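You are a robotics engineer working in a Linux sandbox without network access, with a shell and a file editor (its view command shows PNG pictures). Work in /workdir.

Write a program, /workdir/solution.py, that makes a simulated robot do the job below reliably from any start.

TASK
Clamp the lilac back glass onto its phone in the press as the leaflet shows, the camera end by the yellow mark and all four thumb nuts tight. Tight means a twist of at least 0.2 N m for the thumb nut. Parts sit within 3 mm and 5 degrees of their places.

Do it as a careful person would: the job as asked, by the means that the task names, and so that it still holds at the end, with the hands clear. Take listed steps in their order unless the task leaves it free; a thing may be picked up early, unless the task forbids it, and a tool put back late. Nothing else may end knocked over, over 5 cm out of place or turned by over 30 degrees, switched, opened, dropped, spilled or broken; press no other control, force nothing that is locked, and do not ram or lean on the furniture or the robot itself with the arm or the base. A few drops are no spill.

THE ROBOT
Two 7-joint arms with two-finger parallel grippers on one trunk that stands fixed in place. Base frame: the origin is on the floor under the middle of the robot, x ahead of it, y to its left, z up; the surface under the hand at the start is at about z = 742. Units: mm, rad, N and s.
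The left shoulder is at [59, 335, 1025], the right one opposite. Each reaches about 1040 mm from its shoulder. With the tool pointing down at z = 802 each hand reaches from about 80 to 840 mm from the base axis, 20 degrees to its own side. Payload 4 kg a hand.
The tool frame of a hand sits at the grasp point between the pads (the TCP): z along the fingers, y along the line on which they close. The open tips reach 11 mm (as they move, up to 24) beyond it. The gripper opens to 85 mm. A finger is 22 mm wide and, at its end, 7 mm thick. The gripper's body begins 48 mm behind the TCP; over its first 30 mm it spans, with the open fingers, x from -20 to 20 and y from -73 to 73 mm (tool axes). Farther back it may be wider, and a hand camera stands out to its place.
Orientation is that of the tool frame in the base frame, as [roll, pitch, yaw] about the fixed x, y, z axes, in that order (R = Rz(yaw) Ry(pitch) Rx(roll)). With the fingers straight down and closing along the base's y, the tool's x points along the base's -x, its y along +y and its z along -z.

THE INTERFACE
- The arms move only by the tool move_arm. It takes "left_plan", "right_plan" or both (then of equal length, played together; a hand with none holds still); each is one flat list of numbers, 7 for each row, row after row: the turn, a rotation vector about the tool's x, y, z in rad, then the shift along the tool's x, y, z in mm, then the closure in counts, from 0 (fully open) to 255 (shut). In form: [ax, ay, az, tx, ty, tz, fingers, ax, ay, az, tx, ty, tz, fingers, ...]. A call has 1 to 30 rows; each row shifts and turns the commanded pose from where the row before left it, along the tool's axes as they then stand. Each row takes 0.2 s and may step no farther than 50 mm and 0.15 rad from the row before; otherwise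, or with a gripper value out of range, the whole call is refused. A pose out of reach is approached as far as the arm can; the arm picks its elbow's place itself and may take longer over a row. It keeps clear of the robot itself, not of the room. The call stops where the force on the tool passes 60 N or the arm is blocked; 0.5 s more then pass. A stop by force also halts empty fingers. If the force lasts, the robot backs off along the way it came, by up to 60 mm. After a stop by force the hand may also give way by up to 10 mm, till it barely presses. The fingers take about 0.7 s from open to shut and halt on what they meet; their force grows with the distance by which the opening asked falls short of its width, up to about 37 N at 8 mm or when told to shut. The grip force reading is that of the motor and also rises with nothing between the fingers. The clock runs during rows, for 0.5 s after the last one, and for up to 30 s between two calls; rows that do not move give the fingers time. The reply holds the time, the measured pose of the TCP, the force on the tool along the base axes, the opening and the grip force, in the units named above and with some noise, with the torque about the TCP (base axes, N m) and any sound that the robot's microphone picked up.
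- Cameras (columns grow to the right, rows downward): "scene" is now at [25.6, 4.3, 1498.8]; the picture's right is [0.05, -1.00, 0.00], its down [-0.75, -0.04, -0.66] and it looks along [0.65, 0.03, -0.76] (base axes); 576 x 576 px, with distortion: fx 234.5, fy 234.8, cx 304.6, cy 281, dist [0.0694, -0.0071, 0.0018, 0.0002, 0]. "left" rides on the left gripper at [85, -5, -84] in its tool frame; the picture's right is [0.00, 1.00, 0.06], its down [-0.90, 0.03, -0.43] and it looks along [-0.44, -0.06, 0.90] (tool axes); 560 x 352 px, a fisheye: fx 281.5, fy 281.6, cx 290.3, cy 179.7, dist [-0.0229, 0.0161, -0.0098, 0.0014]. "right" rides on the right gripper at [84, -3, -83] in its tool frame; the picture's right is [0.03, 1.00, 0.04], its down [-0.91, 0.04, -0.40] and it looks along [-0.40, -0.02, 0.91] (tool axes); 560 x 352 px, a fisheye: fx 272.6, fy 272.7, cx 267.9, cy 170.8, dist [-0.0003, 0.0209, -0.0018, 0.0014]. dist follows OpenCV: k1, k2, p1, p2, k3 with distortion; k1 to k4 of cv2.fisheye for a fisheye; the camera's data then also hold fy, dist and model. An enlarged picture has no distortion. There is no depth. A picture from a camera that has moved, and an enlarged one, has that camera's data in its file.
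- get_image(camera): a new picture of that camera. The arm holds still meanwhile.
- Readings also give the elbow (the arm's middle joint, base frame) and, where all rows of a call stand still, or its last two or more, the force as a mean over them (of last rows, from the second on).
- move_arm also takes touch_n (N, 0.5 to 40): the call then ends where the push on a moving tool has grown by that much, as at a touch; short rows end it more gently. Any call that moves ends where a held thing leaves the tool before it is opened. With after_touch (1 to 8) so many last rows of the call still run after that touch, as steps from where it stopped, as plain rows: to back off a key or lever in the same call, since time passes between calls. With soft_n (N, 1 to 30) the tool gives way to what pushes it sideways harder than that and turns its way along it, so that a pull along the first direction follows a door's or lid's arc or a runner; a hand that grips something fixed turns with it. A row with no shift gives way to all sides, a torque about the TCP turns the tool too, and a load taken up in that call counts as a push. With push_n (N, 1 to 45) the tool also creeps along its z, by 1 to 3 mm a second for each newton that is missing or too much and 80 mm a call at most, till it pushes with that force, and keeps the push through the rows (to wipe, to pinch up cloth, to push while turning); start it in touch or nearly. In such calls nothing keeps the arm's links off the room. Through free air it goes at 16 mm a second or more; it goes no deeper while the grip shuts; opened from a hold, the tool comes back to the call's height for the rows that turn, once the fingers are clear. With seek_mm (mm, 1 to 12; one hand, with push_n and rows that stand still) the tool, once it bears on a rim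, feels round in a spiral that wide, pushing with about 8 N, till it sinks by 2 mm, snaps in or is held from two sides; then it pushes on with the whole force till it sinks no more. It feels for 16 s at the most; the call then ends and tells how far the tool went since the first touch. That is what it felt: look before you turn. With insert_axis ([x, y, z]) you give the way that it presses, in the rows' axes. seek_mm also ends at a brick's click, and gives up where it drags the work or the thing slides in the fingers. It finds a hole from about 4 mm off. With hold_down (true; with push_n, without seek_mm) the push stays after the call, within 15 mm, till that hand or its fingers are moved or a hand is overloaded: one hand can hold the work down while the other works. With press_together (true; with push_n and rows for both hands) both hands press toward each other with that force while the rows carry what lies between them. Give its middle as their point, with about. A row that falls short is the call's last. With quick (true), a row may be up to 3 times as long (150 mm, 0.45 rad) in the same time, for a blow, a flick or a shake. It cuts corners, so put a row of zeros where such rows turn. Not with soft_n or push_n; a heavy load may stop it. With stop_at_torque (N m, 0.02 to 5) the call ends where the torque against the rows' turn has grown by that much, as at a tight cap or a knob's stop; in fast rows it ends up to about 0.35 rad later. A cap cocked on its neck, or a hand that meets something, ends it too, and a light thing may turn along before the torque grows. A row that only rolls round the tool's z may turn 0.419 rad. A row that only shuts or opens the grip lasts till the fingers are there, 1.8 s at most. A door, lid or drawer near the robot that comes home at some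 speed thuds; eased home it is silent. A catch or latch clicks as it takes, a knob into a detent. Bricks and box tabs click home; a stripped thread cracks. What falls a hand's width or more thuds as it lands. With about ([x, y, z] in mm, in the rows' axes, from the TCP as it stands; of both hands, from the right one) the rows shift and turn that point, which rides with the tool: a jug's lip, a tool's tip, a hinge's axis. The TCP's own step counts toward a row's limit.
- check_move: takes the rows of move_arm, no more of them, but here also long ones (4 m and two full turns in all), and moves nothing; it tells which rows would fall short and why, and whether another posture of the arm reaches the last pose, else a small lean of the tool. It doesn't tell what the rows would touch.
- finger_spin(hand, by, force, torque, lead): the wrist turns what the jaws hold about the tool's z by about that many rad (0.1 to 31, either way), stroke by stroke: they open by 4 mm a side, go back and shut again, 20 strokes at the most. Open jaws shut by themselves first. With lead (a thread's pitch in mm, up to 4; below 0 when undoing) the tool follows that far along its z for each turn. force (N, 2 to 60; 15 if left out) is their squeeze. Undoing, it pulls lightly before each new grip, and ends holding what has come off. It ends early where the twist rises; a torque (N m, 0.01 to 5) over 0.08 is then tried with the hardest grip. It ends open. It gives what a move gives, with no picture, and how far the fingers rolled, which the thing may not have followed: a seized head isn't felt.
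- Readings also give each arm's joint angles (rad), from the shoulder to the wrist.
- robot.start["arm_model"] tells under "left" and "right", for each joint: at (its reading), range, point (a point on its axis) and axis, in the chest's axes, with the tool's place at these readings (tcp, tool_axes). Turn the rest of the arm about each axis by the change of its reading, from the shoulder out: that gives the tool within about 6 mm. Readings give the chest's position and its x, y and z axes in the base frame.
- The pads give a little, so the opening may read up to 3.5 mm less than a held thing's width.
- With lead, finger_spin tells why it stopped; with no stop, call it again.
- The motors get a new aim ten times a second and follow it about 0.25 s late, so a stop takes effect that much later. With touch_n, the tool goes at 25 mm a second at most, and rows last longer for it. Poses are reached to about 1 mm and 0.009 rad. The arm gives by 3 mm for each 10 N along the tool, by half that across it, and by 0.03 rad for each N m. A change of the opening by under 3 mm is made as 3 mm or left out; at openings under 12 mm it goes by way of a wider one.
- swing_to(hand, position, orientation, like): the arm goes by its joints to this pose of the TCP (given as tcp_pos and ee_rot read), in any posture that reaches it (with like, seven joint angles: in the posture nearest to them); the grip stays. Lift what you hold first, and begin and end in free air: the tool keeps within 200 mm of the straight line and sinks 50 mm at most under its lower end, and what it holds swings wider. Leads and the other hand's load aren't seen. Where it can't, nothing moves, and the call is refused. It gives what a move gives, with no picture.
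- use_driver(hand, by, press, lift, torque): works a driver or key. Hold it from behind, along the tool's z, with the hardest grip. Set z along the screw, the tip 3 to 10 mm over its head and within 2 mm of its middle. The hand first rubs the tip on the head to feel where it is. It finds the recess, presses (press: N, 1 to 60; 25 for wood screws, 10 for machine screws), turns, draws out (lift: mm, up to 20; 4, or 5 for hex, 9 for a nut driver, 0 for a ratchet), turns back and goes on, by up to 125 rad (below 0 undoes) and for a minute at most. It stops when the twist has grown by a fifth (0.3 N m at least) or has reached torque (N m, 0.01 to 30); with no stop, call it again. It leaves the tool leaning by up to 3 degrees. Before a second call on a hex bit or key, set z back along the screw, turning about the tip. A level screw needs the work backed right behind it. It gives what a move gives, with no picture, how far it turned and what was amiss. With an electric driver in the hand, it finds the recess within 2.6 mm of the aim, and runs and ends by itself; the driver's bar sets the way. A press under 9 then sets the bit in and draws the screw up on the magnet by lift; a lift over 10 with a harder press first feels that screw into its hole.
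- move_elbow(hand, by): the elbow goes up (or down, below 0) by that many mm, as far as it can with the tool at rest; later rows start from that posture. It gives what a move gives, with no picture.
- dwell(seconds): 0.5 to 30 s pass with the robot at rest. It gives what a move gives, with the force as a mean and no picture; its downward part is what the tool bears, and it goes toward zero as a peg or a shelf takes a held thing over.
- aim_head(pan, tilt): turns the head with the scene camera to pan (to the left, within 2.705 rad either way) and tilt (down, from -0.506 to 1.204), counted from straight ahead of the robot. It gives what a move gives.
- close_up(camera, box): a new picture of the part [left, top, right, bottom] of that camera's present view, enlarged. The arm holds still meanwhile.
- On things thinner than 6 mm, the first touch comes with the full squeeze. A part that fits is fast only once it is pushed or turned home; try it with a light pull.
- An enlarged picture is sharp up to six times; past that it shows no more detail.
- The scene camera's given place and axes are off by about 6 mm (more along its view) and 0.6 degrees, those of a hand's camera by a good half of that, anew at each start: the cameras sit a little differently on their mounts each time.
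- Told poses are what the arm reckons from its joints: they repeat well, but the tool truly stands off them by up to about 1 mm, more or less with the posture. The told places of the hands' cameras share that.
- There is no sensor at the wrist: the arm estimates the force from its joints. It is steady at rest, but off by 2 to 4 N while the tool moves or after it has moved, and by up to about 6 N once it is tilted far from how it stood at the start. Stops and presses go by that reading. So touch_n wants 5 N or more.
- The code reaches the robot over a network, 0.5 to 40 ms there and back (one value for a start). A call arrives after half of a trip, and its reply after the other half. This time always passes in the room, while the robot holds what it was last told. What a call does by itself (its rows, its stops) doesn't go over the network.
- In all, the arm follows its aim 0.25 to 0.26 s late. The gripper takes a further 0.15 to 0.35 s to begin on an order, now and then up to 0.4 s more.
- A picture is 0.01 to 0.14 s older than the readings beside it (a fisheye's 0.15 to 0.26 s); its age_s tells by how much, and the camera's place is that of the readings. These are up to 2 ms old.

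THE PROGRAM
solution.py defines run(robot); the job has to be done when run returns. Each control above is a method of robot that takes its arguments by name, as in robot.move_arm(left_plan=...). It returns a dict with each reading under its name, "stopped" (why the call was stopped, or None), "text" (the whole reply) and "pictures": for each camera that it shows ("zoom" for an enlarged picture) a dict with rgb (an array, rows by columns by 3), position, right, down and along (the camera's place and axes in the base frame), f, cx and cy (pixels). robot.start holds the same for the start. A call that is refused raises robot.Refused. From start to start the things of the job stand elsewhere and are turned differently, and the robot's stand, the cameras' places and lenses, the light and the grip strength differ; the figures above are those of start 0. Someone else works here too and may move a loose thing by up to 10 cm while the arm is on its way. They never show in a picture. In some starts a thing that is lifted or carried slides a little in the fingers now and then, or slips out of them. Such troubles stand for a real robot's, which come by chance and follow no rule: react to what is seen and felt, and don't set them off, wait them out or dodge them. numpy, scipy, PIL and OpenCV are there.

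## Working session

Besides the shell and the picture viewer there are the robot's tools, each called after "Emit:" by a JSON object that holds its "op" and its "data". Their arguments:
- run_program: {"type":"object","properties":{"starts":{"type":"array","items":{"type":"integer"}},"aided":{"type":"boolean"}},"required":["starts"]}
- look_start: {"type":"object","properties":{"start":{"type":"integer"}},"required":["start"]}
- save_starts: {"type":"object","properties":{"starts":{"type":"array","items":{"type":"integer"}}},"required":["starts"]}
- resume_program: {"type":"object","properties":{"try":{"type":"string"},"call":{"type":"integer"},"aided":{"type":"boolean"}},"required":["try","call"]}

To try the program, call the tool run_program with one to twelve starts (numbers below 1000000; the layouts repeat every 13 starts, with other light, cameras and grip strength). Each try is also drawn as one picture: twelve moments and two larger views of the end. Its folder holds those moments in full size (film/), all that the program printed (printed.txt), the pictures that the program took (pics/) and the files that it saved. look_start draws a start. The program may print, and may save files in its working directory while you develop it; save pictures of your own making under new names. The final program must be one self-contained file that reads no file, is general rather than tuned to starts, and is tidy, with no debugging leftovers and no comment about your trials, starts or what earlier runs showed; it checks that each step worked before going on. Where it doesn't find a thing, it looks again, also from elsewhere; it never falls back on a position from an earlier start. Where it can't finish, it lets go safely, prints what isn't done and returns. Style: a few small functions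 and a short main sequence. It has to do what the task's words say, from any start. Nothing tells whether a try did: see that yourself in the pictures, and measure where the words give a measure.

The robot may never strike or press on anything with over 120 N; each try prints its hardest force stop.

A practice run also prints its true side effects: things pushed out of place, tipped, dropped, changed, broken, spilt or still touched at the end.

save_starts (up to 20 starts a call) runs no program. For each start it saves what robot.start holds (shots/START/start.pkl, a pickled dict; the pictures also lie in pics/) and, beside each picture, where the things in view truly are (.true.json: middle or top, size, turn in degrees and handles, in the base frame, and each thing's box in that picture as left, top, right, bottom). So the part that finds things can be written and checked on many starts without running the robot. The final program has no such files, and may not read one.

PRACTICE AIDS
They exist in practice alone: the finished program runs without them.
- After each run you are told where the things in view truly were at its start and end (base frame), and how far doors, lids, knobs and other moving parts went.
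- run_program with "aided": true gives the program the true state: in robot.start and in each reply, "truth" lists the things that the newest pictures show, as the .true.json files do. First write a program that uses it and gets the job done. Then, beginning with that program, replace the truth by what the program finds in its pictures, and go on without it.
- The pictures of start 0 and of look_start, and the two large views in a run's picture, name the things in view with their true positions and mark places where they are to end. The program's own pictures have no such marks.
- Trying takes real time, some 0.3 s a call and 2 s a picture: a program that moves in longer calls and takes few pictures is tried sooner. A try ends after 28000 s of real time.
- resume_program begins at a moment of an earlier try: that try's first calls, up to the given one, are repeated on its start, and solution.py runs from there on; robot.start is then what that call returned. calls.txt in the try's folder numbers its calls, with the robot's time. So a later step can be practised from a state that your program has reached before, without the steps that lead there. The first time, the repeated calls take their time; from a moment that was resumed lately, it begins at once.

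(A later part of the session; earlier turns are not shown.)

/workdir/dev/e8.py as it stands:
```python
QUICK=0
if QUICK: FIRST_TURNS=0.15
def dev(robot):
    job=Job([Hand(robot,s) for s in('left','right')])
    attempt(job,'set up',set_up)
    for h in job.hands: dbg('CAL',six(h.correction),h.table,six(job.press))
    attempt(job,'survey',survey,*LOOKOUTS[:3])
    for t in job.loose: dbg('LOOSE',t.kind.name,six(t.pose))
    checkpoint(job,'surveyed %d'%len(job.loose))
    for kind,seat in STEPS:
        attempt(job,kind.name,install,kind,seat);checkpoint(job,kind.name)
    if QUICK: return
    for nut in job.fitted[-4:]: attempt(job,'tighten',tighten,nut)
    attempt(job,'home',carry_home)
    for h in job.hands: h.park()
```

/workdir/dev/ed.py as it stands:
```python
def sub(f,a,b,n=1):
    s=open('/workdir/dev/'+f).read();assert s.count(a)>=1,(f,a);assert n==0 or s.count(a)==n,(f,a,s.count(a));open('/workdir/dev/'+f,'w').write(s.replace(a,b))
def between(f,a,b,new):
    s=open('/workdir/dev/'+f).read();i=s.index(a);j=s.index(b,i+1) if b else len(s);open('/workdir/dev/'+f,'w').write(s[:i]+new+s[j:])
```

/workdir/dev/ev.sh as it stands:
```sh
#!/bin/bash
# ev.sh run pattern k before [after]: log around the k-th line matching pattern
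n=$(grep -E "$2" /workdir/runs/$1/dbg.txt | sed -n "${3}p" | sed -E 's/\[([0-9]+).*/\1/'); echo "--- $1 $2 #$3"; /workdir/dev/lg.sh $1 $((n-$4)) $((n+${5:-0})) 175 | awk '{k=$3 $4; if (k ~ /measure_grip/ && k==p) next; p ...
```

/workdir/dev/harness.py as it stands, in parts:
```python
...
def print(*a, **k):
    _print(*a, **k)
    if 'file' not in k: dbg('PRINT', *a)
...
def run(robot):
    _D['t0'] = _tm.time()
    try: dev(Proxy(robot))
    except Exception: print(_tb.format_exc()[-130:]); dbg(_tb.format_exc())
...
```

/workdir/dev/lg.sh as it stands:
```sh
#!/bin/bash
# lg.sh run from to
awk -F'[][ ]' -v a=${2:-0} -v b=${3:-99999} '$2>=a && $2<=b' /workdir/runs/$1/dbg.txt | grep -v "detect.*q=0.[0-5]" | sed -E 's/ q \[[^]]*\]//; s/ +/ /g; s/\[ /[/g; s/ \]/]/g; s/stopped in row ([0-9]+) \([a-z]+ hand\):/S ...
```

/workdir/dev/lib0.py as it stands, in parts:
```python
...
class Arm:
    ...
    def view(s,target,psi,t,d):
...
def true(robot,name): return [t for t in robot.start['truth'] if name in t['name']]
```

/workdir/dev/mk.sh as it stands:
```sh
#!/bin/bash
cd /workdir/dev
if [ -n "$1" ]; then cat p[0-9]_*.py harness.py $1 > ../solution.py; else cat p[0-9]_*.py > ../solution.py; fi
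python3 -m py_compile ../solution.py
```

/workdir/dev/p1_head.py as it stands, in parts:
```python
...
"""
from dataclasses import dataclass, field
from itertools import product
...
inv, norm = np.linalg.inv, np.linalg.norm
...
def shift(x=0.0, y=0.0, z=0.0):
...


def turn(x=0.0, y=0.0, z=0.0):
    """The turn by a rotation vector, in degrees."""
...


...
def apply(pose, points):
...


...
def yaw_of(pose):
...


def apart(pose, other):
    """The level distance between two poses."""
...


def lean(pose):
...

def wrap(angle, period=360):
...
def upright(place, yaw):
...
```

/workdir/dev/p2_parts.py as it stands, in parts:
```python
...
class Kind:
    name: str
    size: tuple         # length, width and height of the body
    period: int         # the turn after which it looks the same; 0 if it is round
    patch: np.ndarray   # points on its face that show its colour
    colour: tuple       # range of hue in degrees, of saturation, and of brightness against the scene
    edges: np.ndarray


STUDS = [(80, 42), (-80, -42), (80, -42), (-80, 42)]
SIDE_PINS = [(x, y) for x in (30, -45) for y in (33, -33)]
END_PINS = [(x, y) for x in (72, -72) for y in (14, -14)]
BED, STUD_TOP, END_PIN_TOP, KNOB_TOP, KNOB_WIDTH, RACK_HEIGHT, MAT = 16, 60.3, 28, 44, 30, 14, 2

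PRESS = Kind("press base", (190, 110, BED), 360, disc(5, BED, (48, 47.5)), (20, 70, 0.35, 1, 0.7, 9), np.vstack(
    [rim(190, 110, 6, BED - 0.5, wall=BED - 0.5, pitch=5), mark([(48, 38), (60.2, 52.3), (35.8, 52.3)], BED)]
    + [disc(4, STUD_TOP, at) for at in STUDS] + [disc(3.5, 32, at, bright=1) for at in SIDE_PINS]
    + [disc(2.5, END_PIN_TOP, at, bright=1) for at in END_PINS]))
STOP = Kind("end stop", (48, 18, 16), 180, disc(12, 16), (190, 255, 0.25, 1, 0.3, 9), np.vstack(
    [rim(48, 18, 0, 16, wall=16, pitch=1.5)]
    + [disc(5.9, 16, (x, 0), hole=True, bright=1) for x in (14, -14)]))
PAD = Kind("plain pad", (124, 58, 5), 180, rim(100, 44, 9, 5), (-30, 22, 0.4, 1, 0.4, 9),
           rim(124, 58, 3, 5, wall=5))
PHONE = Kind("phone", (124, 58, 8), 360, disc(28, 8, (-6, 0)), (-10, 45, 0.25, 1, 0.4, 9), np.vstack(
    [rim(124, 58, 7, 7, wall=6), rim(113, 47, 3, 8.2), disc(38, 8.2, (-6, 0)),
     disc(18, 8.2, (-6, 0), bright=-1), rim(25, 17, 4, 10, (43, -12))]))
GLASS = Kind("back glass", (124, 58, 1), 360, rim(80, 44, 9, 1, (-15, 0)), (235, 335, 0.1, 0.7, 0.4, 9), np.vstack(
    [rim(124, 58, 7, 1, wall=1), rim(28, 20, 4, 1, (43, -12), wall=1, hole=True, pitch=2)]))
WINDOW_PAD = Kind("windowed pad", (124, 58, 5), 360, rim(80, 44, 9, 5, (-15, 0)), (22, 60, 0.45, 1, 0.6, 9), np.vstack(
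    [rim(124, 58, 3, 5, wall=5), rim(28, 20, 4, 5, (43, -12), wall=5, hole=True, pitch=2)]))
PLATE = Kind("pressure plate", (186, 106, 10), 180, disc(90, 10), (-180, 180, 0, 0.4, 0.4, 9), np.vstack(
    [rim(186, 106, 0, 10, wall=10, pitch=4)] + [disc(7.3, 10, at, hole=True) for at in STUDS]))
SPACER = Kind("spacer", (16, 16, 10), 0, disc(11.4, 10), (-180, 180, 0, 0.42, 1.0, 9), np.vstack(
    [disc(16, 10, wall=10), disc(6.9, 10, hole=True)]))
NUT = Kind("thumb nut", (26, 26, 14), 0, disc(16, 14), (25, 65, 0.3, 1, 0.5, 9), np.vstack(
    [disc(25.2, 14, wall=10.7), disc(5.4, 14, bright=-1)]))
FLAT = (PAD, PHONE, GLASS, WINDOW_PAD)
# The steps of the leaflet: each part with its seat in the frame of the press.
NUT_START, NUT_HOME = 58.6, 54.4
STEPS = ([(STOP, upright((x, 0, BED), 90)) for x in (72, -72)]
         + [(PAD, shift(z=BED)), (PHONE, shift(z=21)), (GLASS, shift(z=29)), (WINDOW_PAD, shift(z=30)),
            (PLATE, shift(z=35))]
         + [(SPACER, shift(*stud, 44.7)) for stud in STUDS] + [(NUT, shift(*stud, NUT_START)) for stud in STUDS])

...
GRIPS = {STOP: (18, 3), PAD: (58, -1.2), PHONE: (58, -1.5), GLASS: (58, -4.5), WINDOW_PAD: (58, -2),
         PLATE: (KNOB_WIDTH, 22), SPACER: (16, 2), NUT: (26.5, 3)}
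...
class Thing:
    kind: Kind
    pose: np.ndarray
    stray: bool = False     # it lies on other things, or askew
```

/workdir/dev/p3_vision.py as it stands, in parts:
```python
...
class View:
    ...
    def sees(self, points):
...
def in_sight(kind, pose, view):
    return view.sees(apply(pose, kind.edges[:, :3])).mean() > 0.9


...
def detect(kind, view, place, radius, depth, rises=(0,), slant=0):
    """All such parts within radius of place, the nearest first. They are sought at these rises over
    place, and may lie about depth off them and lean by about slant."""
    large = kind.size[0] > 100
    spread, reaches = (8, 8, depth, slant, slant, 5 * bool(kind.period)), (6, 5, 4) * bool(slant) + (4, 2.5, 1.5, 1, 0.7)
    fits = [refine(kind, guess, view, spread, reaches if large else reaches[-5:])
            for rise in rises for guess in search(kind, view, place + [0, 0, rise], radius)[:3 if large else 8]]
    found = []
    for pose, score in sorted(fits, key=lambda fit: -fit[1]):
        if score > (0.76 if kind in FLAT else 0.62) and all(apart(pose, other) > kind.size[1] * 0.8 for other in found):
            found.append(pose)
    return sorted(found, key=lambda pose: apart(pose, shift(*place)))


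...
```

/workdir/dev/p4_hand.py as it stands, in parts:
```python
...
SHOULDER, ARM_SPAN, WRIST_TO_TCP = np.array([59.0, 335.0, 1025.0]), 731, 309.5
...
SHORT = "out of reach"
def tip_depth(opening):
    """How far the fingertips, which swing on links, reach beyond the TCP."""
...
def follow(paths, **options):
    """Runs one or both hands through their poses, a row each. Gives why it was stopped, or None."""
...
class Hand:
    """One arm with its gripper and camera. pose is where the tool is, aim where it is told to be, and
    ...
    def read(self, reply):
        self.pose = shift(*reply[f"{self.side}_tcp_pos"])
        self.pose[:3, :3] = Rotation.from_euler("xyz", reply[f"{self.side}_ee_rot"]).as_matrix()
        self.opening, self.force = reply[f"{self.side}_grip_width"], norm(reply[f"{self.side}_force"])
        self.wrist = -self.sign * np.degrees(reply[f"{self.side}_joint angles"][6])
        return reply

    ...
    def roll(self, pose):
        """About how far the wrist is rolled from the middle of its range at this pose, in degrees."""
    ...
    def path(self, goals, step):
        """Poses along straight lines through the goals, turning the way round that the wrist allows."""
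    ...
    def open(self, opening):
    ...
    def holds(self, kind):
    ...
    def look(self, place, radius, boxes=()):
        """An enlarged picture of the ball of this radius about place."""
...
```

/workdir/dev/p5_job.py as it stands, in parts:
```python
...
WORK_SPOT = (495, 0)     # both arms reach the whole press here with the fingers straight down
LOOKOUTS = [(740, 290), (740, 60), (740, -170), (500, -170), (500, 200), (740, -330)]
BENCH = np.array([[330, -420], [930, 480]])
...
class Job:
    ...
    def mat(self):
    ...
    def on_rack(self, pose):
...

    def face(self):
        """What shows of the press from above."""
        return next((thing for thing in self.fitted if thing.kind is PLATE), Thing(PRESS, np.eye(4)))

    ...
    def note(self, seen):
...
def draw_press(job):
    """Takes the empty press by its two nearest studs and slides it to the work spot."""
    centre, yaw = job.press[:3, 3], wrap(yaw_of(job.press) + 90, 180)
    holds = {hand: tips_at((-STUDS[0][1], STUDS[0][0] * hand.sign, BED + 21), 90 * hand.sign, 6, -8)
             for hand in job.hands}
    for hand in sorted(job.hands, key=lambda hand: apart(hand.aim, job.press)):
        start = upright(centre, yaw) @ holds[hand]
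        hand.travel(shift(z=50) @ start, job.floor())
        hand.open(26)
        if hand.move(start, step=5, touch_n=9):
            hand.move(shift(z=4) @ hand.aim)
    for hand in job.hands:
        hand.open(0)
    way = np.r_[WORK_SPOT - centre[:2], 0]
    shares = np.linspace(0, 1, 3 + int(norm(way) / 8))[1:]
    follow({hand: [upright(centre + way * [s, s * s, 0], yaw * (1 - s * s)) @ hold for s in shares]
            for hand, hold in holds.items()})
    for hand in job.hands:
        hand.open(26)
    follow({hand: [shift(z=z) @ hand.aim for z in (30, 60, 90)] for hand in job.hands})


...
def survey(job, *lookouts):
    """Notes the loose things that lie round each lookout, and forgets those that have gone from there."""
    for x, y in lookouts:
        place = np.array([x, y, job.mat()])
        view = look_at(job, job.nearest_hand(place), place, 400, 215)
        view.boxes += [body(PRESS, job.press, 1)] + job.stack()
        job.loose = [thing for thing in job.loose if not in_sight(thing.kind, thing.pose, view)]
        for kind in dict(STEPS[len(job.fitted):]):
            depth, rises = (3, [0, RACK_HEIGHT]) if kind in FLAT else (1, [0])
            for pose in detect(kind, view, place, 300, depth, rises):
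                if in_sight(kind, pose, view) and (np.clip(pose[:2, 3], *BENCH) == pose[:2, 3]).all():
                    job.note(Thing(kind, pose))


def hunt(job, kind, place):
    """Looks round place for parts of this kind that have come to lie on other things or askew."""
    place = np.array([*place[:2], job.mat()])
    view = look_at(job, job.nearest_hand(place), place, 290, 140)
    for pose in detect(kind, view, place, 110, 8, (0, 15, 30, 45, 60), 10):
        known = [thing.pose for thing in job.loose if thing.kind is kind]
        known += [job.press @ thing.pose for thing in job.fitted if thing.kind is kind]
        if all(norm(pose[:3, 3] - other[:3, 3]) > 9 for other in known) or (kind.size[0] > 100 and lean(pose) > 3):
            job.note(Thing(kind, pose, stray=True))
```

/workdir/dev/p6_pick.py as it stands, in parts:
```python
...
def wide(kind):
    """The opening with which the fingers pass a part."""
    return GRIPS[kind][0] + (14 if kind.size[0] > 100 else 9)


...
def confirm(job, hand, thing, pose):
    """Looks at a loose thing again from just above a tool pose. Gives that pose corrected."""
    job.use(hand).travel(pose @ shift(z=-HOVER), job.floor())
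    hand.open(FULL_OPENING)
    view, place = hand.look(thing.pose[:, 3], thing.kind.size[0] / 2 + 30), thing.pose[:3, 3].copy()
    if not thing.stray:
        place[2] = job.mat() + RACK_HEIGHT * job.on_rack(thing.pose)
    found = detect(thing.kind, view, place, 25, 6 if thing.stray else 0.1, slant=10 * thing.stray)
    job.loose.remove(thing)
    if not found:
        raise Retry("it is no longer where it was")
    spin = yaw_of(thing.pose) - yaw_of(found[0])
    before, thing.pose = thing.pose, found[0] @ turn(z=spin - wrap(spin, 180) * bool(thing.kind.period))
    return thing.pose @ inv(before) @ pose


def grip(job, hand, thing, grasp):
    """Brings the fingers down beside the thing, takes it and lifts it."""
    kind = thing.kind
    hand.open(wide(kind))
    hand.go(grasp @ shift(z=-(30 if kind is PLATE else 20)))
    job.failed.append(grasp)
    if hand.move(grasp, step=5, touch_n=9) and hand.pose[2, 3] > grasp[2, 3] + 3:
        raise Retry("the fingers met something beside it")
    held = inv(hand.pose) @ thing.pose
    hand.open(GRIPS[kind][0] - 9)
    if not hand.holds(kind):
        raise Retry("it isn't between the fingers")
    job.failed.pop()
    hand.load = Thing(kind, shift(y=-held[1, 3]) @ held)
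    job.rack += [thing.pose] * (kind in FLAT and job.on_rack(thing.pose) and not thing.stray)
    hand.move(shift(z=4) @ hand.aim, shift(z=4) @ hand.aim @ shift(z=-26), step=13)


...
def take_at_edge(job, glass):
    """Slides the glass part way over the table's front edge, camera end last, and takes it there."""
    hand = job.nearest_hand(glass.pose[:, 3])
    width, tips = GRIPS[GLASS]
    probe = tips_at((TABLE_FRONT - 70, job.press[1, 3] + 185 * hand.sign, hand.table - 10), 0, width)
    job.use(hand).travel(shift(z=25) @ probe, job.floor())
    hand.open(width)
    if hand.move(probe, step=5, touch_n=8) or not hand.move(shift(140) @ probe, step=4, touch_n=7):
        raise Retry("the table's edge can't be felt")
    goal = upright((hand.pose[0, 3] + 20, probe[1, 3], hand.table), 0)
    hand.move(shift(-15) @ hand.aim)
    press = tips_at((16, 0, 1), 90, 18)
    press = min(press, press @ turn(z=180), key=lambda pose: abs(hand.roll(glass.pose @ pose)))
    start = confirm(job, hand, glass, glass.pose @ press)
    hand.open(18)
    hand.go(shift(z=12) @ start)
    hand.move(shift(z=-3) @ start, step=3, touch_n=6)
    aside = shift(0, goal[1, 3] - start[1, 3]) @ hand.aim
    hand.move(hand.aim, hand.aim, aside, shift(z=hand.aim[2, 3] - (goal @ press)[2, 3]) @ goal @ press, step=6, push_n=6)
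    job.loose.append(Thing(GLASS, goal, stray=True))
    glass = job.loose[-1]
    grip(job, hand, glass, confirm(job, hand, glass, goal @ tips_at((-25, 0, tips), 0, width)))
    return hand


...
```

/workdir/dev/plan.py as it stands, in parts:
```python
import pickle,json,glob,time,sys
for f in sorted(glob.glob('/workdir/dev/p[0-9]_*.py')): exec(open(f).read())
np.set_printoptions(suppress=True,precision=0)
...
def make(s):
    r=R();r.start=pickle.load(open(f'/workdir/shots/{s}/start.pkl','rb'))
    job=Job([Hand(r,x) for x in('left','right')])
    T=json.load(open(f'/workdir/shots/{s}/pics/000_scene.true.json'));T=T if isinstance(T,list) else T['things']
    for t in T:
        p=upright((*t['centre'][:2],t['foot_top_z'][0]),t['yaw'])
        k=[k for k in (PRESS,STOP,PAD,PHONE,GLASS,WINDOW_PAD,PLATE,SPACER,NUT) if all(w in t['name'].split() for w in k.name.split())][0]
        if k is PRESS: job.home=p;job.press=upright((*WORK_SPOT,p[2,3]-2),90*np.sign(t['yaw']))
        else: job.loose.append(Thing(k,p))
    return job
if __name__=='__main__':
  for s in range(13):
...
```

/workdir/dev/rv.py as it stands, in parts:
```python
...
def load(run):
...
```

Emit:
{"op": "run_program", "data": {"starts": [1,4,5,10], "aided": true}}

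```text
start 1: the program ran to its end; ended at 333 s after 149 calls; force stops 0; side effects: pr bed is still touched; picture: runs/021_start1/film.png
truly, at the start (base frame, mm): press base middle [665.0, 80.0, 776.0], turned -92.0 degrees; plain silicone pad middle [848.0, 143.0, 748.0], turned -81.0 degrees; freshly glued phone middle [674.0, 319.0, 764.0], turned -87.0 degrees; lilac back glass middle [765.0, 327.0, 760.0], turned 98.0 degrees; windowed silicone pad middle [868.0, 323.0, 762.0], turned 90.0 degrees; pressure plate middle [849.0, -85.0, 768.0], turned -83.0 degrees; end stop middle [673.0, -172.0, 754.0], turned 95.0 degrees; end stop middle [766.0, 214.0, 754.0], turned -82.0 degrees; nylon spacer middle [731.0, -84.0, 751.0], turned -83.0 degrees; nylon spacer middle [666.0, -127.0, 751.0], turned -98.0 degrees; nylon spacer middle [741.0, -143.0, 751.0], turned -123.0 degrees; nylon spacer middle [859.0, -204.0, 751.0], turned -95.0 degrees; thumb nut middle [631.0, -134.0, 753.0], turned -112.0 degrees; thumb nut middle [743.0, -191.0, 753.0], turned -115.0 degrees; thumb nut middle [621.0, 213.0, 753.0], turned -99.0 degrees; thumb nut middle [667.0, -46.0, 753.0], turned -84.0 degrees
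truly, at the end (base frame, mm): press base middle [496.0, 10.0, 774.0], turned -89.0 degrees; plain silicone pad middle [721.0, 116.0, 748.0], turned -82.0 degrees; freshly glued phone middle [674.0, 319.0, 764.0], turned -87.0 degrees; lilac back glass middle [765.0, 327.0, 760.0], turned 98.0 degrees; windowed silicone pad middle [868.0, 323.0, 762.0], turned 90.0 degrees; pressure plate middle [849.0, -85.0, 768.0], turned -83.0 degrees; end stop middle [495.0, 82.0, 768.0], turned 91.0 degrees; end stop middle [497.0, -61.0, 768.0], turned -90.0 degrees; nylon spacer middle [731.0, -84.0, 751.0], turned -83.0 degrees; nylon spacer middle [666.0, -127.0, 751.0], turned -98.0 degrees; nylon spacer middle [741.0, -143.0, 751.0], turned -123.0 degrees; nylon spacer middle [859.0, -204.0, 751.0], turned -95.0 degrees; thumb nut middle [631.0, -134.0, 753.0], turned -112.0 degrees; thumb nut middle [743.0, -191.0, 753.0], turned -115.0 degrees; thumb nut middle [621.0, 213.0, 753.0], turned -99.0 degrees; thumb nut middle [667.0, -46.0, 753.0], turned -84.0 degrees
~~~~~~~~~~~~~~~~~~~~~~~~~~~~~~~~~~~~~~~~~~~~~~~~~~~~~~~~~~~~~~
TypeError: can't multiply sequence by non-int of type 'numpy.bool'

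real 363

start 4: the program ran to its end; ended at 323 s after 149 calls; force stops 0; side effects: pr bed is still touched; picture: runs/021_start4/film.png
truly, at the start (base frame, mm): press base middle [691.0, 30.0, 778.0], turned -97.0 degrees; plain silicone pad middle [835.0, 75.0, 750.0], turned -108.0 degrees; freshly glued phone middle [692.0, 280.0, 767.0], turned -78.0 degrees; lilac back glass middle [786.0, 283.0, 762.0], turned -96.0 degrees; windowed silicone pad middle [885.0, 286.0, 764.0], turned -82.0 degrees; pressure plate middle [845.0, -146.0, 770.0], turned -84.0 degrees; end stop middle [653.0, 158.0, 756.0], turned -87.0 degrees; end stop middle [763.0, 151.0, 756.0], turned -109.0 degrees; nylon spacer middle [634.0, -184.0, 753.0], turned -85.0 degrees; nylon spacer middle [666.0, -115.0, 753.0], turned -126.0 degrees; nylon spacer middle [622.0, -93.0, 753.0], turned -82.0 degrees; nylon spacer middle [776.0, -267.0, 753.0], turned -74.0 degrees; thumb nut middle [663.0, -152.0, 755.0], turned -104.0 degrees; thumb nut middle [736.0, -145.0, 755.0], turned -106.0 degrees; thumb nut middle [724.0, -196.0, 755.0], turned -78.0 degrees; thumb nut middle [690.0, -229.0, 755.0], turned -104.0 degrees
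truly, at the end (base frame, mm): press base middle [496.0, 5.0, 776.0], turned -89.0 degrees; plain silicone pad middle [723.0, 112.0, 750.0], turned -60.0 degrees; freshly glued phone middle [692.0, 280.0, 767.0], turned -78.0 degrees; lilac back glass middle [786.0, 283.0, 762.0], turned -96.0 degrees; windowed silicone pad middle [885.0, 286.0, 764.0], turned -82.0 degrees; pressure plate middle [845.0, -146.0, 770.0], turned -84.0 degrees; end stop middle [496.0, 77.0, 770.0], turned -89.0 degrees; end stop middle [498.0, -67.0, 770.0], turned -89.0 degrees; nylon spacer middle [634.0, -184.0, 753.0], turned -85.0 degrees; nylon spacer middle [666.0, -115.0, 753.0], turned -126.0 degrees; nylon spacer middle [622.0, -93.0, 753.0], turned -82.0 degrees; nylon spacer middle [776.0, -267.0, 753.0], turned -74.0 degrees; thumb nut middle [663.0, -152.0, 755.0], turned -104.0 degrees; thumb nut middle [736.0, -145.0, 755.0], turned -106.0 degrees; thumb nut middle [724.0, -196.0, 755.0], turned -78.0 degrees; thumb nut middle [690.0, -229.0, 755.0], turned -104.0 degrees
~~~~~~~~~~~~~~~~~~~~~~~~~~~~~~~~~~~~~~~~~~~~~~~~~~~~~~~~~~~~~~
TypeError: can't multiply sequence by non-int of type 'numpy.bool'

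real 351

start 5: the program ran to its end; ended at 324 s after 142 calls; force stops 0; side effects: pr bed is still touched; picture: runs/021_start5/film.png
truly, at the start (base frame, mm): press base middle [691.0, -12.0, 763.0], turned -92.0 degrees; plain silicone pad middle [819.0, 33.0, 735.0], turned -116.0 degrees; freshly glued phone middle [653.0, 261.0, 751.0], turned 96.0 degrees; lilac back glass middle [776.0, 245.0, 747.0], turned 74.0 degrees; windowed silicone pad middle [873.0, 222.0, 749.0], turned -100.0 degrees; pressure plate middle [813.0, -216.0, 754.0], turned -85.0 degrees; end stop middle [649.0, 114.0, 740.0], turned -75.0 degrees; end stop middle [640.0, -200.0, 740.0], turned -101.0 degrees; nylon spacer middle [688.0, -175.0, 737.0], turned -56.0 degrees; nylon spacer middle [633.0, -133.0, 737.0], turned -87.0 degrees; nylon spacer middle [593.0, -171.0, 737.0], turned -84.0 degrees; nylon spacer middle [722.0, -346.0, 737.0], turned -93.0 degrees; thumb nut middle [707.0, -222.0, 739.0], turned -116.0 degrees; thumb nut middle [705.0, 121.0, 739.0], turned -122.0 degrees; thumb nut middle [587.0, -286.0, 739.0], turned -97.0 degrees; thumb nut middle [637.0, -305.0, 739.0], turned -105.0 degrees
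truly, at the end (base frame, mm): press base middle [497.0, -4.0, 761.0], turned -90.0 degrees; plain silicone pad middle [647.0, 15.0, 735.0], turned -130.0 degrees; freshly glued phone middle [653.0, 261.0, 751.0], turned 96.0 degrees; lilac back glass middle [776.0, 245.0, 747.0], turned 74.0 degrees; windowed silicone pad middle [873.0, 222.0, 749.0], turned -100.0 degrees; pressure plate middle [813.0, -216.0, 754.0], turned -85.0 degrees; end stop middle [497.0, 68.0, 754.0], turned -89.0 degrees; end stop middle [497.0, -75.0, 754.0], turned -90.0 degrees; nylon spacer middle [688.0, -175.0, 737.0], turned -56.0 degrees; nylon spacer middle [633.0, -133.0, 737.0], turned -87.0 degrees; nylon spacer middle [593.0, -171.0, 737.0], turned -84.0 degrees; nylon spacer middle [722.0, -346.0, 737.0], turned -93.0 degrees; thumb nut middle [707.0, -222.0, 739.0], turned -116.0 degrees; thumb nut middle [636.0, 89.0, 739.0], turned -128.0 degrees; thumb nut middle [587.0, -286.0, 739.0], turned -97.0 degrees; thumb nut middle [637.0, -305.0, 739.0], turned -105.0 degrees
~~~~~~~~~~~~~~~~~~~~~~~~~~~~~~~~~~~~~~~~~~~~~~~~~~~~~~~~~~~~~~
TypeError: can't multiply sequence by non-int of type 'numpy.bool'

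real 351

start 10: the program ran to its end; ended at 375 s after 168 calls; force stops 0; side effects: pr bed is still touched; picture: runs/021_start10/film.png
truly, at the start (base frame, mm): press base middle [701.0, 47.0, 772.0], turned -90.0 degrees; plain silicone pad middle [853.0, 98.0, 745.0], turned -99.0 degrees; freshly glued phone middle [629.0, 289.0, 761.0], turned 129.0 degrees; lilac back glass middle [740.0, 293.0, 757.0], turned -76.0 degrees; windowed silicone pad middle [837.0, 317.0, 759.0], turned 106.0 degrees; pressure plate middle [853.0, -139.0, 764.0], turned -85.0 degrees; end stop middle [648.0, 184.0, 750.0], turned -104.0 degrees; end stop middle [789.0, 162.0, 750.0], turned -92.0 degrees; nylon spacer middle [701.0, -106.0, 747.0], turned -134.0 degrees; nylon spacer middle [753.0, -119.0, 747.0], turned -104.0 degrees; nylon spacer middle [750.0, -179.0, 747.0], turned -46.0 degrees; nylon spacer middle [760.0, -210.0, 747.0], turned -127.0 degrees; thumb nut middle [628.0, -68.0, 749.0], turned -68.0 degrees; thumb nut middle [658.0, -137.0, 749.0], turned -76.0 degrees; thumb nut middle [628.0, -222.0, 749.0], turned -114.0 degrees; thumb nut middle [688.0, -200.0, 749.0], turned -117.0 degrees
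truly, at the end (base frame, mm): press base middle [496.0, 6.0, 770.0], turned -88.0 degrees; plain silicone pad middle [724.0, 123.0, 745.0], turned -98.0 degrees; freshly glued phone middle [629.0, 289.0, 761.0], turned 129.0 degrees; lilac back glass middle [740.0, 293.0, 757.0], turned -76.0 degrees; windowed silicone pad middle [837.0, 317.0, 759.0], turned 106.0 degrees; pressure plate middle [853.0, -139.0, 764.0], turned -85.0 degrees; end stop middle [494.0, 78.0, 764.0], turned -88.0 degrees; end stop middle [499.0, -65.0, 764.0], turned -88.0 degrees; nylon spacer middle [701.0, -106.0, 747.0], turned -134.0 degrees; nylon spacer middle [753.0, -119.0, 747.0], turned -104.0 degrees; nylon spacer middle [750.0, -179.0, 747.0], turned -46.0 degrees; nylon spacer middle [760.0, -210.0, 747.0], turned -127.0 degrees; thumb nut middle [623.0, -75.0, 749.0], turned -37.0 degrees; thumb nut middle [658.0, -137.0, 749.0], turned -76.0 degrees; thumb nut middle [628.0, -222.0, 749.0], turned -114.0 degrees; thumb nut middle [688.0, -200.0, 749.0], turned -117.0 degrees
set up: it slipped out of the fingers
~~~~~~~~~~~~~~~~~~~~~~~~~~~~~~~~~~~~~~~~~~~~~~~~~~~~~~~~~~~~~~
TypeError: can't multiply sequence by non-int of type 'numpy.bool'

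real 386
```

```bash
cd /workdir/dev && ./ev.sh 021_start4 Traceback 1 30 0 | grep -E "plain|\] l " | awk '!s[$3 $4 $5]++' | cut -c1-150 | head -40; ./ev.sh 021_start10 PRINT 1 8 6 | cut -c1-190
```

```text
[119 253s] l [863.3 65.4 785.7] [179.9 -26.8 -17.8] w 43.2 0.0 F [1.0,1.1,0.0] Tz 0.05 
[120 254s] l [863.1 66.6 787.4] [179.9 -26.9 -17.8] w 43.2 0.1 F [-0.6,0.7,1.0] Tz 0.18 
[121 255s] l [862.8 66.8 786.1] [179.9 -26.8 -17.8] w 43.2 0.0 F [-0.5,-0.7,1.6] Tz 0.28 
[122 256s] l [870.4 64.7 773.6] [179.9 -26.9 -17.7] w 43.2 0.1 F [1.0,0.2,-1.4] Tz -0.13 t8
[123 262s] l [746. 96.6 776.9] [179.6 -27.4 -17.7] w 43.2 0.1 F [4.4,-0.7,2.2] Tz -0.05 t15
[124 263s] l [746.3 96.5 776.8] [179.6 -26.8 -17.9] w 43.6 1.2 F [-1.9,1.6,4.6] Tz -0.09 
[125 264s] l [718.1 106.1 836.] [179.9 -27. -17.9] w 43.2 0.1 F [-0.5,1.2,-1.3] Tz 0.28 
[126 267s] l [677.3 101.1 1055.2] [179.8 -5.1 -19.2] w 43.2 0.0 F [-0.7,0.0,0.4] Tz 0.21 
[127 268s] l [677.4 101. 1054.1] [179.9 -5. -19.2] w 43.2 0.1 F [0.0,0.2,-0.7] Tz 0.24 
[129 269s] fit#27 detect plain pad [746.8 71.4 747.6 0. 0. 119.8] q=1.00 d [-0.4 0.2 -0. 0. 0. -1.6] true [746.0,71.0] 748.0 -60.0 0
[130 286s] l [771.8 27.2 841.7] [-179.9 -18.3 -60.1] w 85.1 0.1 F [1.4,-0.1,1.2] Tz 0.09 
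[131 287s] l [771.7 28.2 842.1] [-179.9 -18.3 -60.1] w 85.1 0.1 F [1.4,-0.4,0.7] Tz 0.09 
[132 287s] fit#28 detect plain pad [745.4 72. 747.6 0. 0. 119.8] q=1.00 d [1.2 1. -0. 0. 0. 1.5] true [746.0,71.0] 748.0 -60.0 0
[133 289s] l [771.6 28.2 842.] [-179.9 -18.3 -60.1] w 20.0 0.1 F [1.3,-0.4,0.7] Tz 0.1 
[134 290s] l [778.4 13.2 789.1] [-179.9 -18.3 -60.1] w 20.0 0.1 F [1.3,1.0,-0.9] Tz 0.12 
[135 291s] l [778.5 13.3 789.5] [-179.9 -18.3 -60.2] w 20.0 0.0 F [1.3,0.9,-0.9] Tz 0.13 
[136 293s] l [780.7 10.6 775.2] [-179.9 -18.3 -60.1] w 20.0 0.1 F [2.3,-0.9,0.2] Tz -0.04 t8
[137 296s] l [755.4 54.7 774.7] [-179.9 -18.4 -60.2] w 20.0 0.1 F [1.9,-1.0,1.0] Tz -0.08 t15
[138 296s] l [757.8 51.4 774.] [180. -18.2 -60.1] w 20.0 0.1 F [0.2,1.3,-0.3] Tz 0.08 
[139 297s] l [746.6 69.6 840.9] [-179.9 -18.3 -60.1] w 20.0 0.0 F [-0.2,0.9,-0.8] Tz 0.04 
[140 300s] l [661.7 116.8 1050.3] [179.8 -10.1 -18.4] w 20.0 0.0 F [-0.6,-0.4,0.8] Tz 0.31 
[141 301s] l [661.9 115.6 1049.8] [179.8 -10.1 -18.4] w 20.0 0.1 F [-0.8,0.4,0.9] Tz 0.25 
[143 302s] fit#29 detect plain pad [723.1 112.8 747.6 0. 0. 119.8] q=1.00 d [-0.2 -0.3 -0.1 0. 0. -1.6] true [723.0,112.0] 748.0 -60.0 0
[144 317s] l [723.3 112.6 835.4] [-179.8 -0.3 -60.3] w 85.1 0.1 F [1.9,0.9,0.1] Tz 0.21 
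[145 317s] fit#30 detect plain pad [722.9 112.2 747.5 0. 0. 119.9] q=0.95 d [-0.4 0.5 -0.2 0. 0. -1.6] true [723.0,112.0] 748.0 -60.0 0
[147 320s] l [723.4 111.6 785.1] [-180. -0.1 -60.3] w 72.4 0.0 F [0.4,0.6,2.3] Tz 0.15 
[148 321s] l [723.1 111.6 765.3] [-180. -0.1 -60.3] w 72.4 0.1 F [-1.5,-0.1,2.5] Tz 0.14 t9
--- 021_start10 PRINT #1
[5 19s] l [662.4 129.2 856.6] [179.8 8.2 89.5] w 25.1 0.0 F [0.0,0.1,1.6] Tz 0.06 
[6 21s] l [662.2 129.4 805.7] [179.9 8.2 89.5] w 25.1 0.0 F [1.3,-1.6,0.8] Tz 0.08 t9
[7 25s] r [661.4 -37. 856.1] [-179.9 7.9 -90.3] w 85.1 0.1 F [0.4,-0.8,-0.4] Tz 0.07 
[8 26s] r [661.7 -38.2 856.] [-180. 7.9 -90.3] w 85.1 0.1 F [0.3,-0.9,-0.3] Tz 0.1 
[9 28s] r [661.8 -38.2 856.1] [-179.9 7.9 -90.3] w 25.7 0.1 F [0.3,-0.9,-0.3] Tz 0.08 
[10 30s] r [661.6 -38.1 806.4] [-180. 7.9 -90.3] w 25.7 0.1 F [-0.3,-0.8,0.5] Tz 0.1 t9
[11 32s] l [660.6 129.1 805.7] [-179.9 8.1 89.5] w 5.6 23.0 F [-2.6,-1.0,1.9] Tz -0.02 
[12 33s] r [659.3 -37.8 806.8] [179.7 7.9 -90.3] w 5.6 23.2 F [-3.6,-1.4,1.2] Tz 0.1 
[13 39s] l [459. 86.4 803.8] [179.7 7.9 89.8] w 5.6 22.9 F [-0.1,-0.3,1.0] Tz 0.06 STOP28 the held thing left the tool; the commanded pose is now the measured one
[13 39s] PRINT set up: it slipped out of the fingers
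[14 40s] l [459. 86.4 803.8] [179.7 7.9 89.8] w 16.8 0.1 F [0.3,-0.3,0.9] Tz 0.06 
[15 41s] l [459.4 86.7 844.9] [179.6 7.9 89.8] w 16.8 0.0 F [0.8,-0.2,1.3] Tz -0.11 
[16 45s] r [479.8 -400. 990.1] [-179.8 0. 15.3] w 0.0 19.1 F [0.3,1.3,0.6] Tz -0.01 
[17 49s] l [673.9 89.8 1030.5] [180. -10.1 -24.1] w 16.8 0.1 F [0.2,0.3,0.7] Tz -0.07 
[18 51s] l [673.9 89.7 1030.6] [180. -10.1 -24.1] w 85.1 0.1 F [0.2,0.4,0.8] Tz -0.08 
[19 51s] fit#2 detect press base [512.1 16.3 741.2 0. 0. 96.8] q=0.94 d [-1.3 2.4 -0.8 0. 0. -1.] true [510.0,18.0] 740.0 -83.0 0
[19 51s] fit#2 detect press base [512.1 16.3 741.2 0. 0. 96.8] q=0.94 d [-2.6 -7.5 13.2 0. 0. -1.] true [510.0,18.0] 740.0 -83.0 0
[19 51s] fit#2 detect press base [512.9 16.4 741.9 0. 0. 97.1] q=0.85 d [1. 13.9 -14.1 0. 0. -2.7] true [510.0,18.0] 740.0 -83.0 0
```

```bash
cd /workdir/dev && cat > /tmp/e.py <<'EOF'
import sys; sys.path.insert(0,'/workdir/dev')
from ed import *
sub('p6_pick.py','''    job.rack += [thing.pose] * (kind in FLAT and job.on_rack(thing.pose) and not thing.stray)
''','''    if kind in FLAT and job.on_rack(thing.pose) and not thing.stray:
        job.rack.append(thing.pose)
''')
sub('p5_job.py','''    follow({hand: [upright(centre + way * [s, s * s, 0], yaw * (1 - s * s)) @ hold for s in shares]
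            for hand, hold in holds.items()})
''','''    with suppress(Retry):
        follow({hand: [upright(centre + way * [s, s * s, 0], yaw * (1 - s * s)) @ hold for s in shares]
                for hand, hold in holds.items()})
''')
sub('p1_head.py','from dataclasses','from contextlib import suppress\nfrom dataclasses')
EOF
python3 /tmp/e.py; cat > fake.py <<'EOF'
"""kinematic smoke test: python3 fake.py [slip_probability] [n]"""
import pickle,json,glob,sys,traceback,random,io,contextlib
src=''.join(open(f).read() for f in sorted(glob.glob('/workdir/dev/p[0-9]_*.py')));open('/tmp/sol.py','w').write(src)
exec(compile(src,'/tmp/sol.py','exec'))
def dbg(*a):pass
def six(p):return 0
def checkpoint(*a):pass
if 'run' not in globals(): exec(open('/workdir/dev/e8.py').read());run=dev
ALL=(PRESS,STOP,PAD,PHONE,GLASS,WINDOW_PAD,PLATE,SPACER,NUT)
class Fake:
    class Refused(Exception):pass
    def __init__(s,n,p):
        s.start=pickle.load(open(f'/workdir/shots/{n}/start.pkl','rb'));s.p=p;s.calls=0
        T=json.load(open(f'/workdir/shots/{n}/pics/000_scene.true.json'));T=T if isinstance(T,list) else T['things']
        s.T=[Thing([k for k in ALL if all(w in t['name'].split() for w in k.name.split())][0],upright((*t['centre'][:2],t['foot_top_z'][0]),t['yaw'])) for t in T]
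        s.press=s.T[0];s.table=s.press.pose[2,3]-2
        s.H={x:Hand(s,x) for x in('left','right')};s.held={'left':[],'right':[]}
    def reply(s,stop=None,text=''):
        r=dict(stopped=stop,text=text,pictures={},t=0);s.calls+=1
        for x,h in s.H.items(): r.update({x+'_tcp_pos':h.pose[:3,3].tolist(),x+'_ee_rot':Rotation.from_matrix(h.pose[:3,:3]).as_euler('xyz').tolist(),x+'_grip_width':float(h.opening),x+'_force':[0,0,0],x+'_torque':[0,0,0],x+'_joint angles':[0]*6+[-h.sign*np.radians(h.roll(h.pose))]})
        return r
    def settle(s,t):
        l=inv(s.press.pose)@t.pose
        for k,seat in STEPS:
            if k is t.kind and apart(l,seat)<2: t.pose=shift(z=seat[2,3]-l[2,3])@t.pose;return
        rack=t.kind in FLAT and t.pose[1,3]>220 and t.pose[0,3]>600
        t.pose=upright((*t.pose[:2,3],s.table+(45 if abs(l[0,3])<95 and abs(l[1,3])<55 and t.kind is not PRESS else 16 if rack else 2*(t.pose[0,3]>590))),yaw_of(t.pose))
    def move_arm(s,left_plan=None,right_plan=None,**o):
        P={x:np.reshape(p,(-1,7)) for x,p in(('left',left_plan),('right',right_plan)) if p is not None};json.dumps([left_plan,right_plan,o])
        for x,rows in P.items():
            assert 1<=len(rows)<=30 and norm(rows[:,:3],axis=1).max()<=.15 and norm(rows[:,3:6],axis=1).max()<=50,'refused'
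            h=s.H[x]
            for r in rows:
                old=h.pose;h.pose=h.pose@shift(*r[3:6])@turn(*np.degrees(r[:3]));ask=max(0,85.3-r[6]/3);tip=apply(h.pose,[0,0,tip_depth(h.opening)])
                if norm(apply(h.pose,[0,0,-WRIST_TO_TCP])-h.shoulder)>ARM_SPAN+12: h.pose=old;return s.reply(None,SHORT)
                if s.held[x] and ask>h.opening:
                    if len(s.held[x])==1 and s.held[x][0][0].kind is not PRESS: s.settle(s.held[x][0][0])
                    s.held[x]=[]
                if not s.held[x]:
                    for t in s.T[::-1]:
                        l=apply(inv(t.pose),tip);w=6 if t.kind is PRESS else GRIPS[t.kind][0]
                        if ask<w<h.opening and (min(norm(l[:2]-STUDS,axis=1))<12 and l[2]<45 if t.kind is PRESS else abs(l[0])<(40 if t.kind in FLAT else 7) and abs(l[1])<7 and abs(l[2]-GRIPS[t.kind][1]-2)<7):
                            on=[u for u in s.T if apart(u.pose,s.press.pose)<95] if t.kind is PLATE and getattr(s,'spun',0) else [t]
                            s.held[x]=[(u,inv(h.pose)@u.pose) for u in on];ask=w;break
                    h.opening=ask
                    for t in s.T:
                        l=apply(inv(t.pose),apply(old,[0,0,tip_depth(h.opening)]));d=(h.pose-old)[:3,3];m=apply(inv(t.pose),tip)
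                        if t.kind is GLASS and 'push_n' in o and abs(l[0])<62 and abs(l[1])<29: z=t.pose[2,3];t.pose=h.pose@inv(old)@t.pose;t.pose[2,3]=z
                        elif t.kind in FLAT+(STOP,) and o.get('touch_n')==15 and l[2]<12 and abs(m[0])<t.kind.size[0]/2+11 and abs(m[1])<t.kind.size[1]/2+11: t.pose=shift(d[0],d[1])@t.pose
                for t,g in s.held[x]: t.pose=h.pose@g
                if len(s.held[x])==1 and norm(r[3:6])>10 and random.random()<s.p: s.settle(s.held[x][0][0]);s.held[x]=[];h.opening=max(0,85.3-r[6]/3);return s.reply('the held thing left the tool')
                l=apply(inv(s.press.pose),tip)
                if not s.held[x] and norm(l[:2])<25 and l[2]<16: h.pose=shift(z=16-l[2])@h.pose;return s.reply('touch')
                if tip[2]<s.table-8 and tip[0]>320: h.pose=old;return s.reply('touch')
        return s.reply()
    def close_up(s,camera,box):
        h=s.H[camera];f,c,_=h.lens;b=np.reshape(box,(2,2));a=(b.mean(0)-c)/f;p=h.pose@h.mount@turn(*np.degrees([-a[1],a[0],0]));json.dumps(box)
        return dict(pictures={'zoom':dict(rgb=np.zeros((560,560,3),np.uint8),position=p[:3,3],right=p[:3,0],down=p[:3,1],along=p[:3,2],f=280/np.tan((b[1]-b[0]).max()/2/f),cx=280,cy=280)})
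    def finger_spin(s,hand,by,**o):
        json.dumps([by,o]);s.H[hand].opening=40;s.spun=1;s.held[hand]=[]
        n=min([t for t in s.T if t.kind is NUT],key=lambda t:apart(t.pose,s.H[hand].pose));left=n.pose[2,3]-s.press.pose[2,3]-NUT_HOME;d=min(left,min(by,15)/6.28);n.pose=shift(z=-d)@n.pose
        r=s.reply('it turns too hard, at about 0.60 N m' if d==left else None,'stopped: it turns too hard, at about 0.60 N m'*bool(d==left));r['fingers rolled']=d*6.28;return r
def same(k,a,b): return b@turn(z=k.period*round(wrap(yaw_of(a)-yaw_of(b))/k.period) if k.period else yaw_of(a)-yaw_of(b))
def refine(kind,guess,view,spread,*a,**k):
    t=min([t for t in W.T if t.kind is kind],key=lambda t:norm((t.pose-guess)[:,3]),default=None)
    return (same(kind,guess,t.pose),.95) if t and norm((t.pose-guess)[:,3])<8 else (guess,.1)
def detect(kind,view,place,radius,depth,rises=(0,),slant=0):
    return sorted([t.pose.copy() for t in W.T if t.kind is kind and norm(t.pose[:2,3]-place[:2])<radius and min(abs(t.pose[2,3]-place[2]-r) for r in rises)<max(4,depth+2) and view.sees(apply(t.pose,kind.edges[:,:3])).mean()>.4],key=lambda p:apart(p,shift(*place)))
def find_stud(view,top): return top
def one(i):
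    global W
    random.seed(i);W=Fake(i%13,float(sys.argv[1]) if len(sys.argv)>1 else 0);out=io.StringIO();err=''
    try:
        with contextlib.redirect_stdout(out): run(W)
    except GiveUp as e: err='GIVEUP '+str(e)
    except Exception: err=traceback.format_exc()[-700:]
    ok=sum(any(t.kind is k and norm((inv(W.press.pose)@t.pose-seat)[:,3])<6 for t in W.T) for k,seat in STEPS)
    L=out.getvalue().strip().split('\n')
    return f'{i} placed {ok} calls {W.calls} slips {sum("slipped" in l for l in L)} {sorted(set(l for l in L if "slipped" not in l and l and "done" not in l))[:4]} {err}'
if __name__=='__main__':
    from multiprocessing import Pool
    for r in Pool(8).imap(one,range(int(sys.argv[2]) if len(sys.argv)>2 else 13)): print(r)
EOF
nproc; time python3 fake.py 0 3
```

```text
2
0 placed 15 calls 311 slips 0 [] 
1 placed 15 calls 309 slips 0 [] 
2 placed 6 calls 152 slips 0 [] GIVEUP no pressure plate is to be seen
real	0m3.584s
user	0m5.665s
sys	0m0.277s
```

```bash
cd /workdir/dev && python3 fake.py 0 13 | grep -v "placed 15"; python3 fake.py 0.02 26 | grep -v "placed 15.*\[\] $"; python3 - <<'EOF'
exec(open('/workdir/dev/plan.py').read().split("if __name__")[0])
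for k in (PLATE,PAD,WINDOW_PAD,PHONE):
    print(k.name,[tuple(int(x) for x in t.pose[:2,3]) for s in range(13) for t in make(s).loose if t.kind is k])
P=np.array([t.pose[:2,3] for s in range(13) for t in make(s).loose if t.kind.size[0]<100]);print(P.min(0),P.max(0))
EOF
```

```text
2 placed 6 calls 152 slips 0 [] GIVEUP no pressure plate is to be seen
2 placed 6 calls 152 slips 1 [] GIVEUP no pressure plate is to be seen
8 placed 4 calls 228 slips 5 ['back glass: it is no longer where it was'] GIVEUP back glass failed again and again
15 placed 6 calls 224 slips 5 [] GIVEUP no pressure plate is to be seen
16 placed 3 calls 157 slips 3 ['phone: it is no longer where it was'] GIVEUP phone failed again and again
19 placed 3 calls 139 slips 2 ['phone: it is no longer where it was'] GIVEUP phone failed again and again
pressure plate [(825, -114), (849, -85), (873, -56), (833, -113), (845, -146), (813, -216), (845, -46), (830, -178), (837, -205), (839, -141), (853, -139), (845, -108), (826, -243)]
plain pad [(849, 109), (848, 143), (827, 133), (822, 157), (835, 75), (819, 33), (865, 142), (858, 58), (827, 29), (877, 74), (853, 98), (855, 100), (831, -39)]
windowed pad [(852, 288), (868, 323), (846, 369), (834, 313), (885, 286), (873, 222), (830, 331), (883, 271), (867, 230), (859, 297), (837, 317), (865, 291), (870, 198)]
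phone [(666, 295), (674, 319), (659, 350), (625, 315), (692, 280), (653, 261), (617, 359), (659, 252), (672, 302), (649, 265), (629, 289), (648, 300), (669, 223)]
[ 587. -346.] [859. 252.]
```

```bash
cd /workdir/dev && cat > /tmp/e.py <<'EOF'
import sys; sys.path.insert(0,'/workdir/dev')
from ed import *
sub('p3_vision.py',".mean() > 0.9",".mean() > (0.7 if kind.large else 0.9)")
sub('p2_parts.py','''    edges: np.ndarray

''','''    edges: np.ndarray

    @property
    def large(self):
        return self.size[0] > 100

''')
sub('p3_vision.py','''    large = kind.size[0] > 100
''','')
sub('p3_vision.py','if large else','if kind.large else',2)
sub('p5_job.py','kind.size[0] > 100','kind.large')
sub('p6_pick.py','kind.size[0] > 100','kind.large')
sub('p5_job.py','(500, -170), (500, 200), (740, -330)]','(520, -170), (520, 200), (740, -330), (820, -50), (820, 180)]')
EOF
python3 /tmp/e.py; cat > /tmp/f.py <<'EOF'
import sys;sys.argv=['',"0.02"]
exec(open('/workdir/dev/fake.py').read().split("if __name__")[0])
_c=confirm
def confirm(job,hand,thing,pose):
    try: return _c(job,hand,thing,pose)
    except Retry:
        print(thing.pose[:3,3],thing.stray,[t.pose[:3,3] for t in W.T if t.kind is thing.kind],job.mat(),file=sys.stderr);raise
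print(one(19))
EOF
python3 /tmp/f.py
```

```text
19 placed 3 calls 139 slips 2 ['phone: it is no longer where it was'] GIVEUP phone failed again and again[553.0952381  182.47619048 745.        ] False [array([553.0952381 , 182.47619048, 745.        ])] 749.0013059229145
[553.0952381  182.47619048 745.        ] False [array([553.0952381 , 182.47619048, 745.        ])] 749.0013059229145
[553.0952381  182.47619048 745.        ] False [array([553.0952381 , 182.47619048, 745.        ])] 749.0013059229145
[553.0952381  182.47619048 745.        ] False [array([553.0952381 , 182.47619048, 745.        ])] 749.0013059229145
```

```bash
cd /workdir/dev && cat > /tmp/e.py <<'EOF'
import sys; sys.path.insert(0,'/workdir/dev')
from ed import *
sub('p2_parts.py','''    stray: bool = False     # it lies on other things, or askew
''','')
sub('p5_job.py','''job.note(Thing(kind, pose, stray=True))''','job.note(Thing(kind, pose))')
sub('p5_job.py','''    def face(self):''','''    def level(self, pose):
        """The height of the mat, the rack or the closed press, whichever is nearest."""
        levels = np.array([MAT, MAT + RACK_HEIGHT, PLATE_TOP]) + self.press[2, 3]
        return levels[np.argmin(np.abs(levels - pose[2, 3]))]

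    def face(self):''')
sub('p2_parts.py','NUT_START, NUT_HOME = 58.6, 54.4','PLATE_TOP, NUT_START, NUT_HOME = 44.7, 58.6, 54.4')
sub('p2_parts.py','shift(*stud, 44.7)','shift(*stud, PLATE_TOP)')
between('p6_pick.py','    view, place = hand.look','    job.loose.remove(thing)','''    view, level, found = hand.look(thing.pose[:, 3], thing.kind.size[0] / 2 + 30), job.level(thing.pose), []
    if abs(level - thing.pose[2, 3]) < 6 and not (thing.kind.large and lean(thing.pose) > 3):
        found = detect(thing.kind, view, np.r_[thing.pose[:2, 3], level], 25, 0.1)
    found = found or detect(thing.kind, view, thing.pose[:3, 3], 25, 6, slant=10)
''')
sub('p6_pick.py','and not thing.stray','and lean(thing.pose) < 1')
sub('p6_pick.py',', stray=True','')
sub('fake.py',"if len(s.held[x])==1 and s.held[x][0][0].kind is not PRESS: s.settle","if len(s.held[x])==1: s.settle")
EOF
python3 /tmp/e.py; python3 fake.py 0.015 26 | grep -v "placed 15.*\[\] $"; ./mk.sh e8.py
```

```text
(no output)
```

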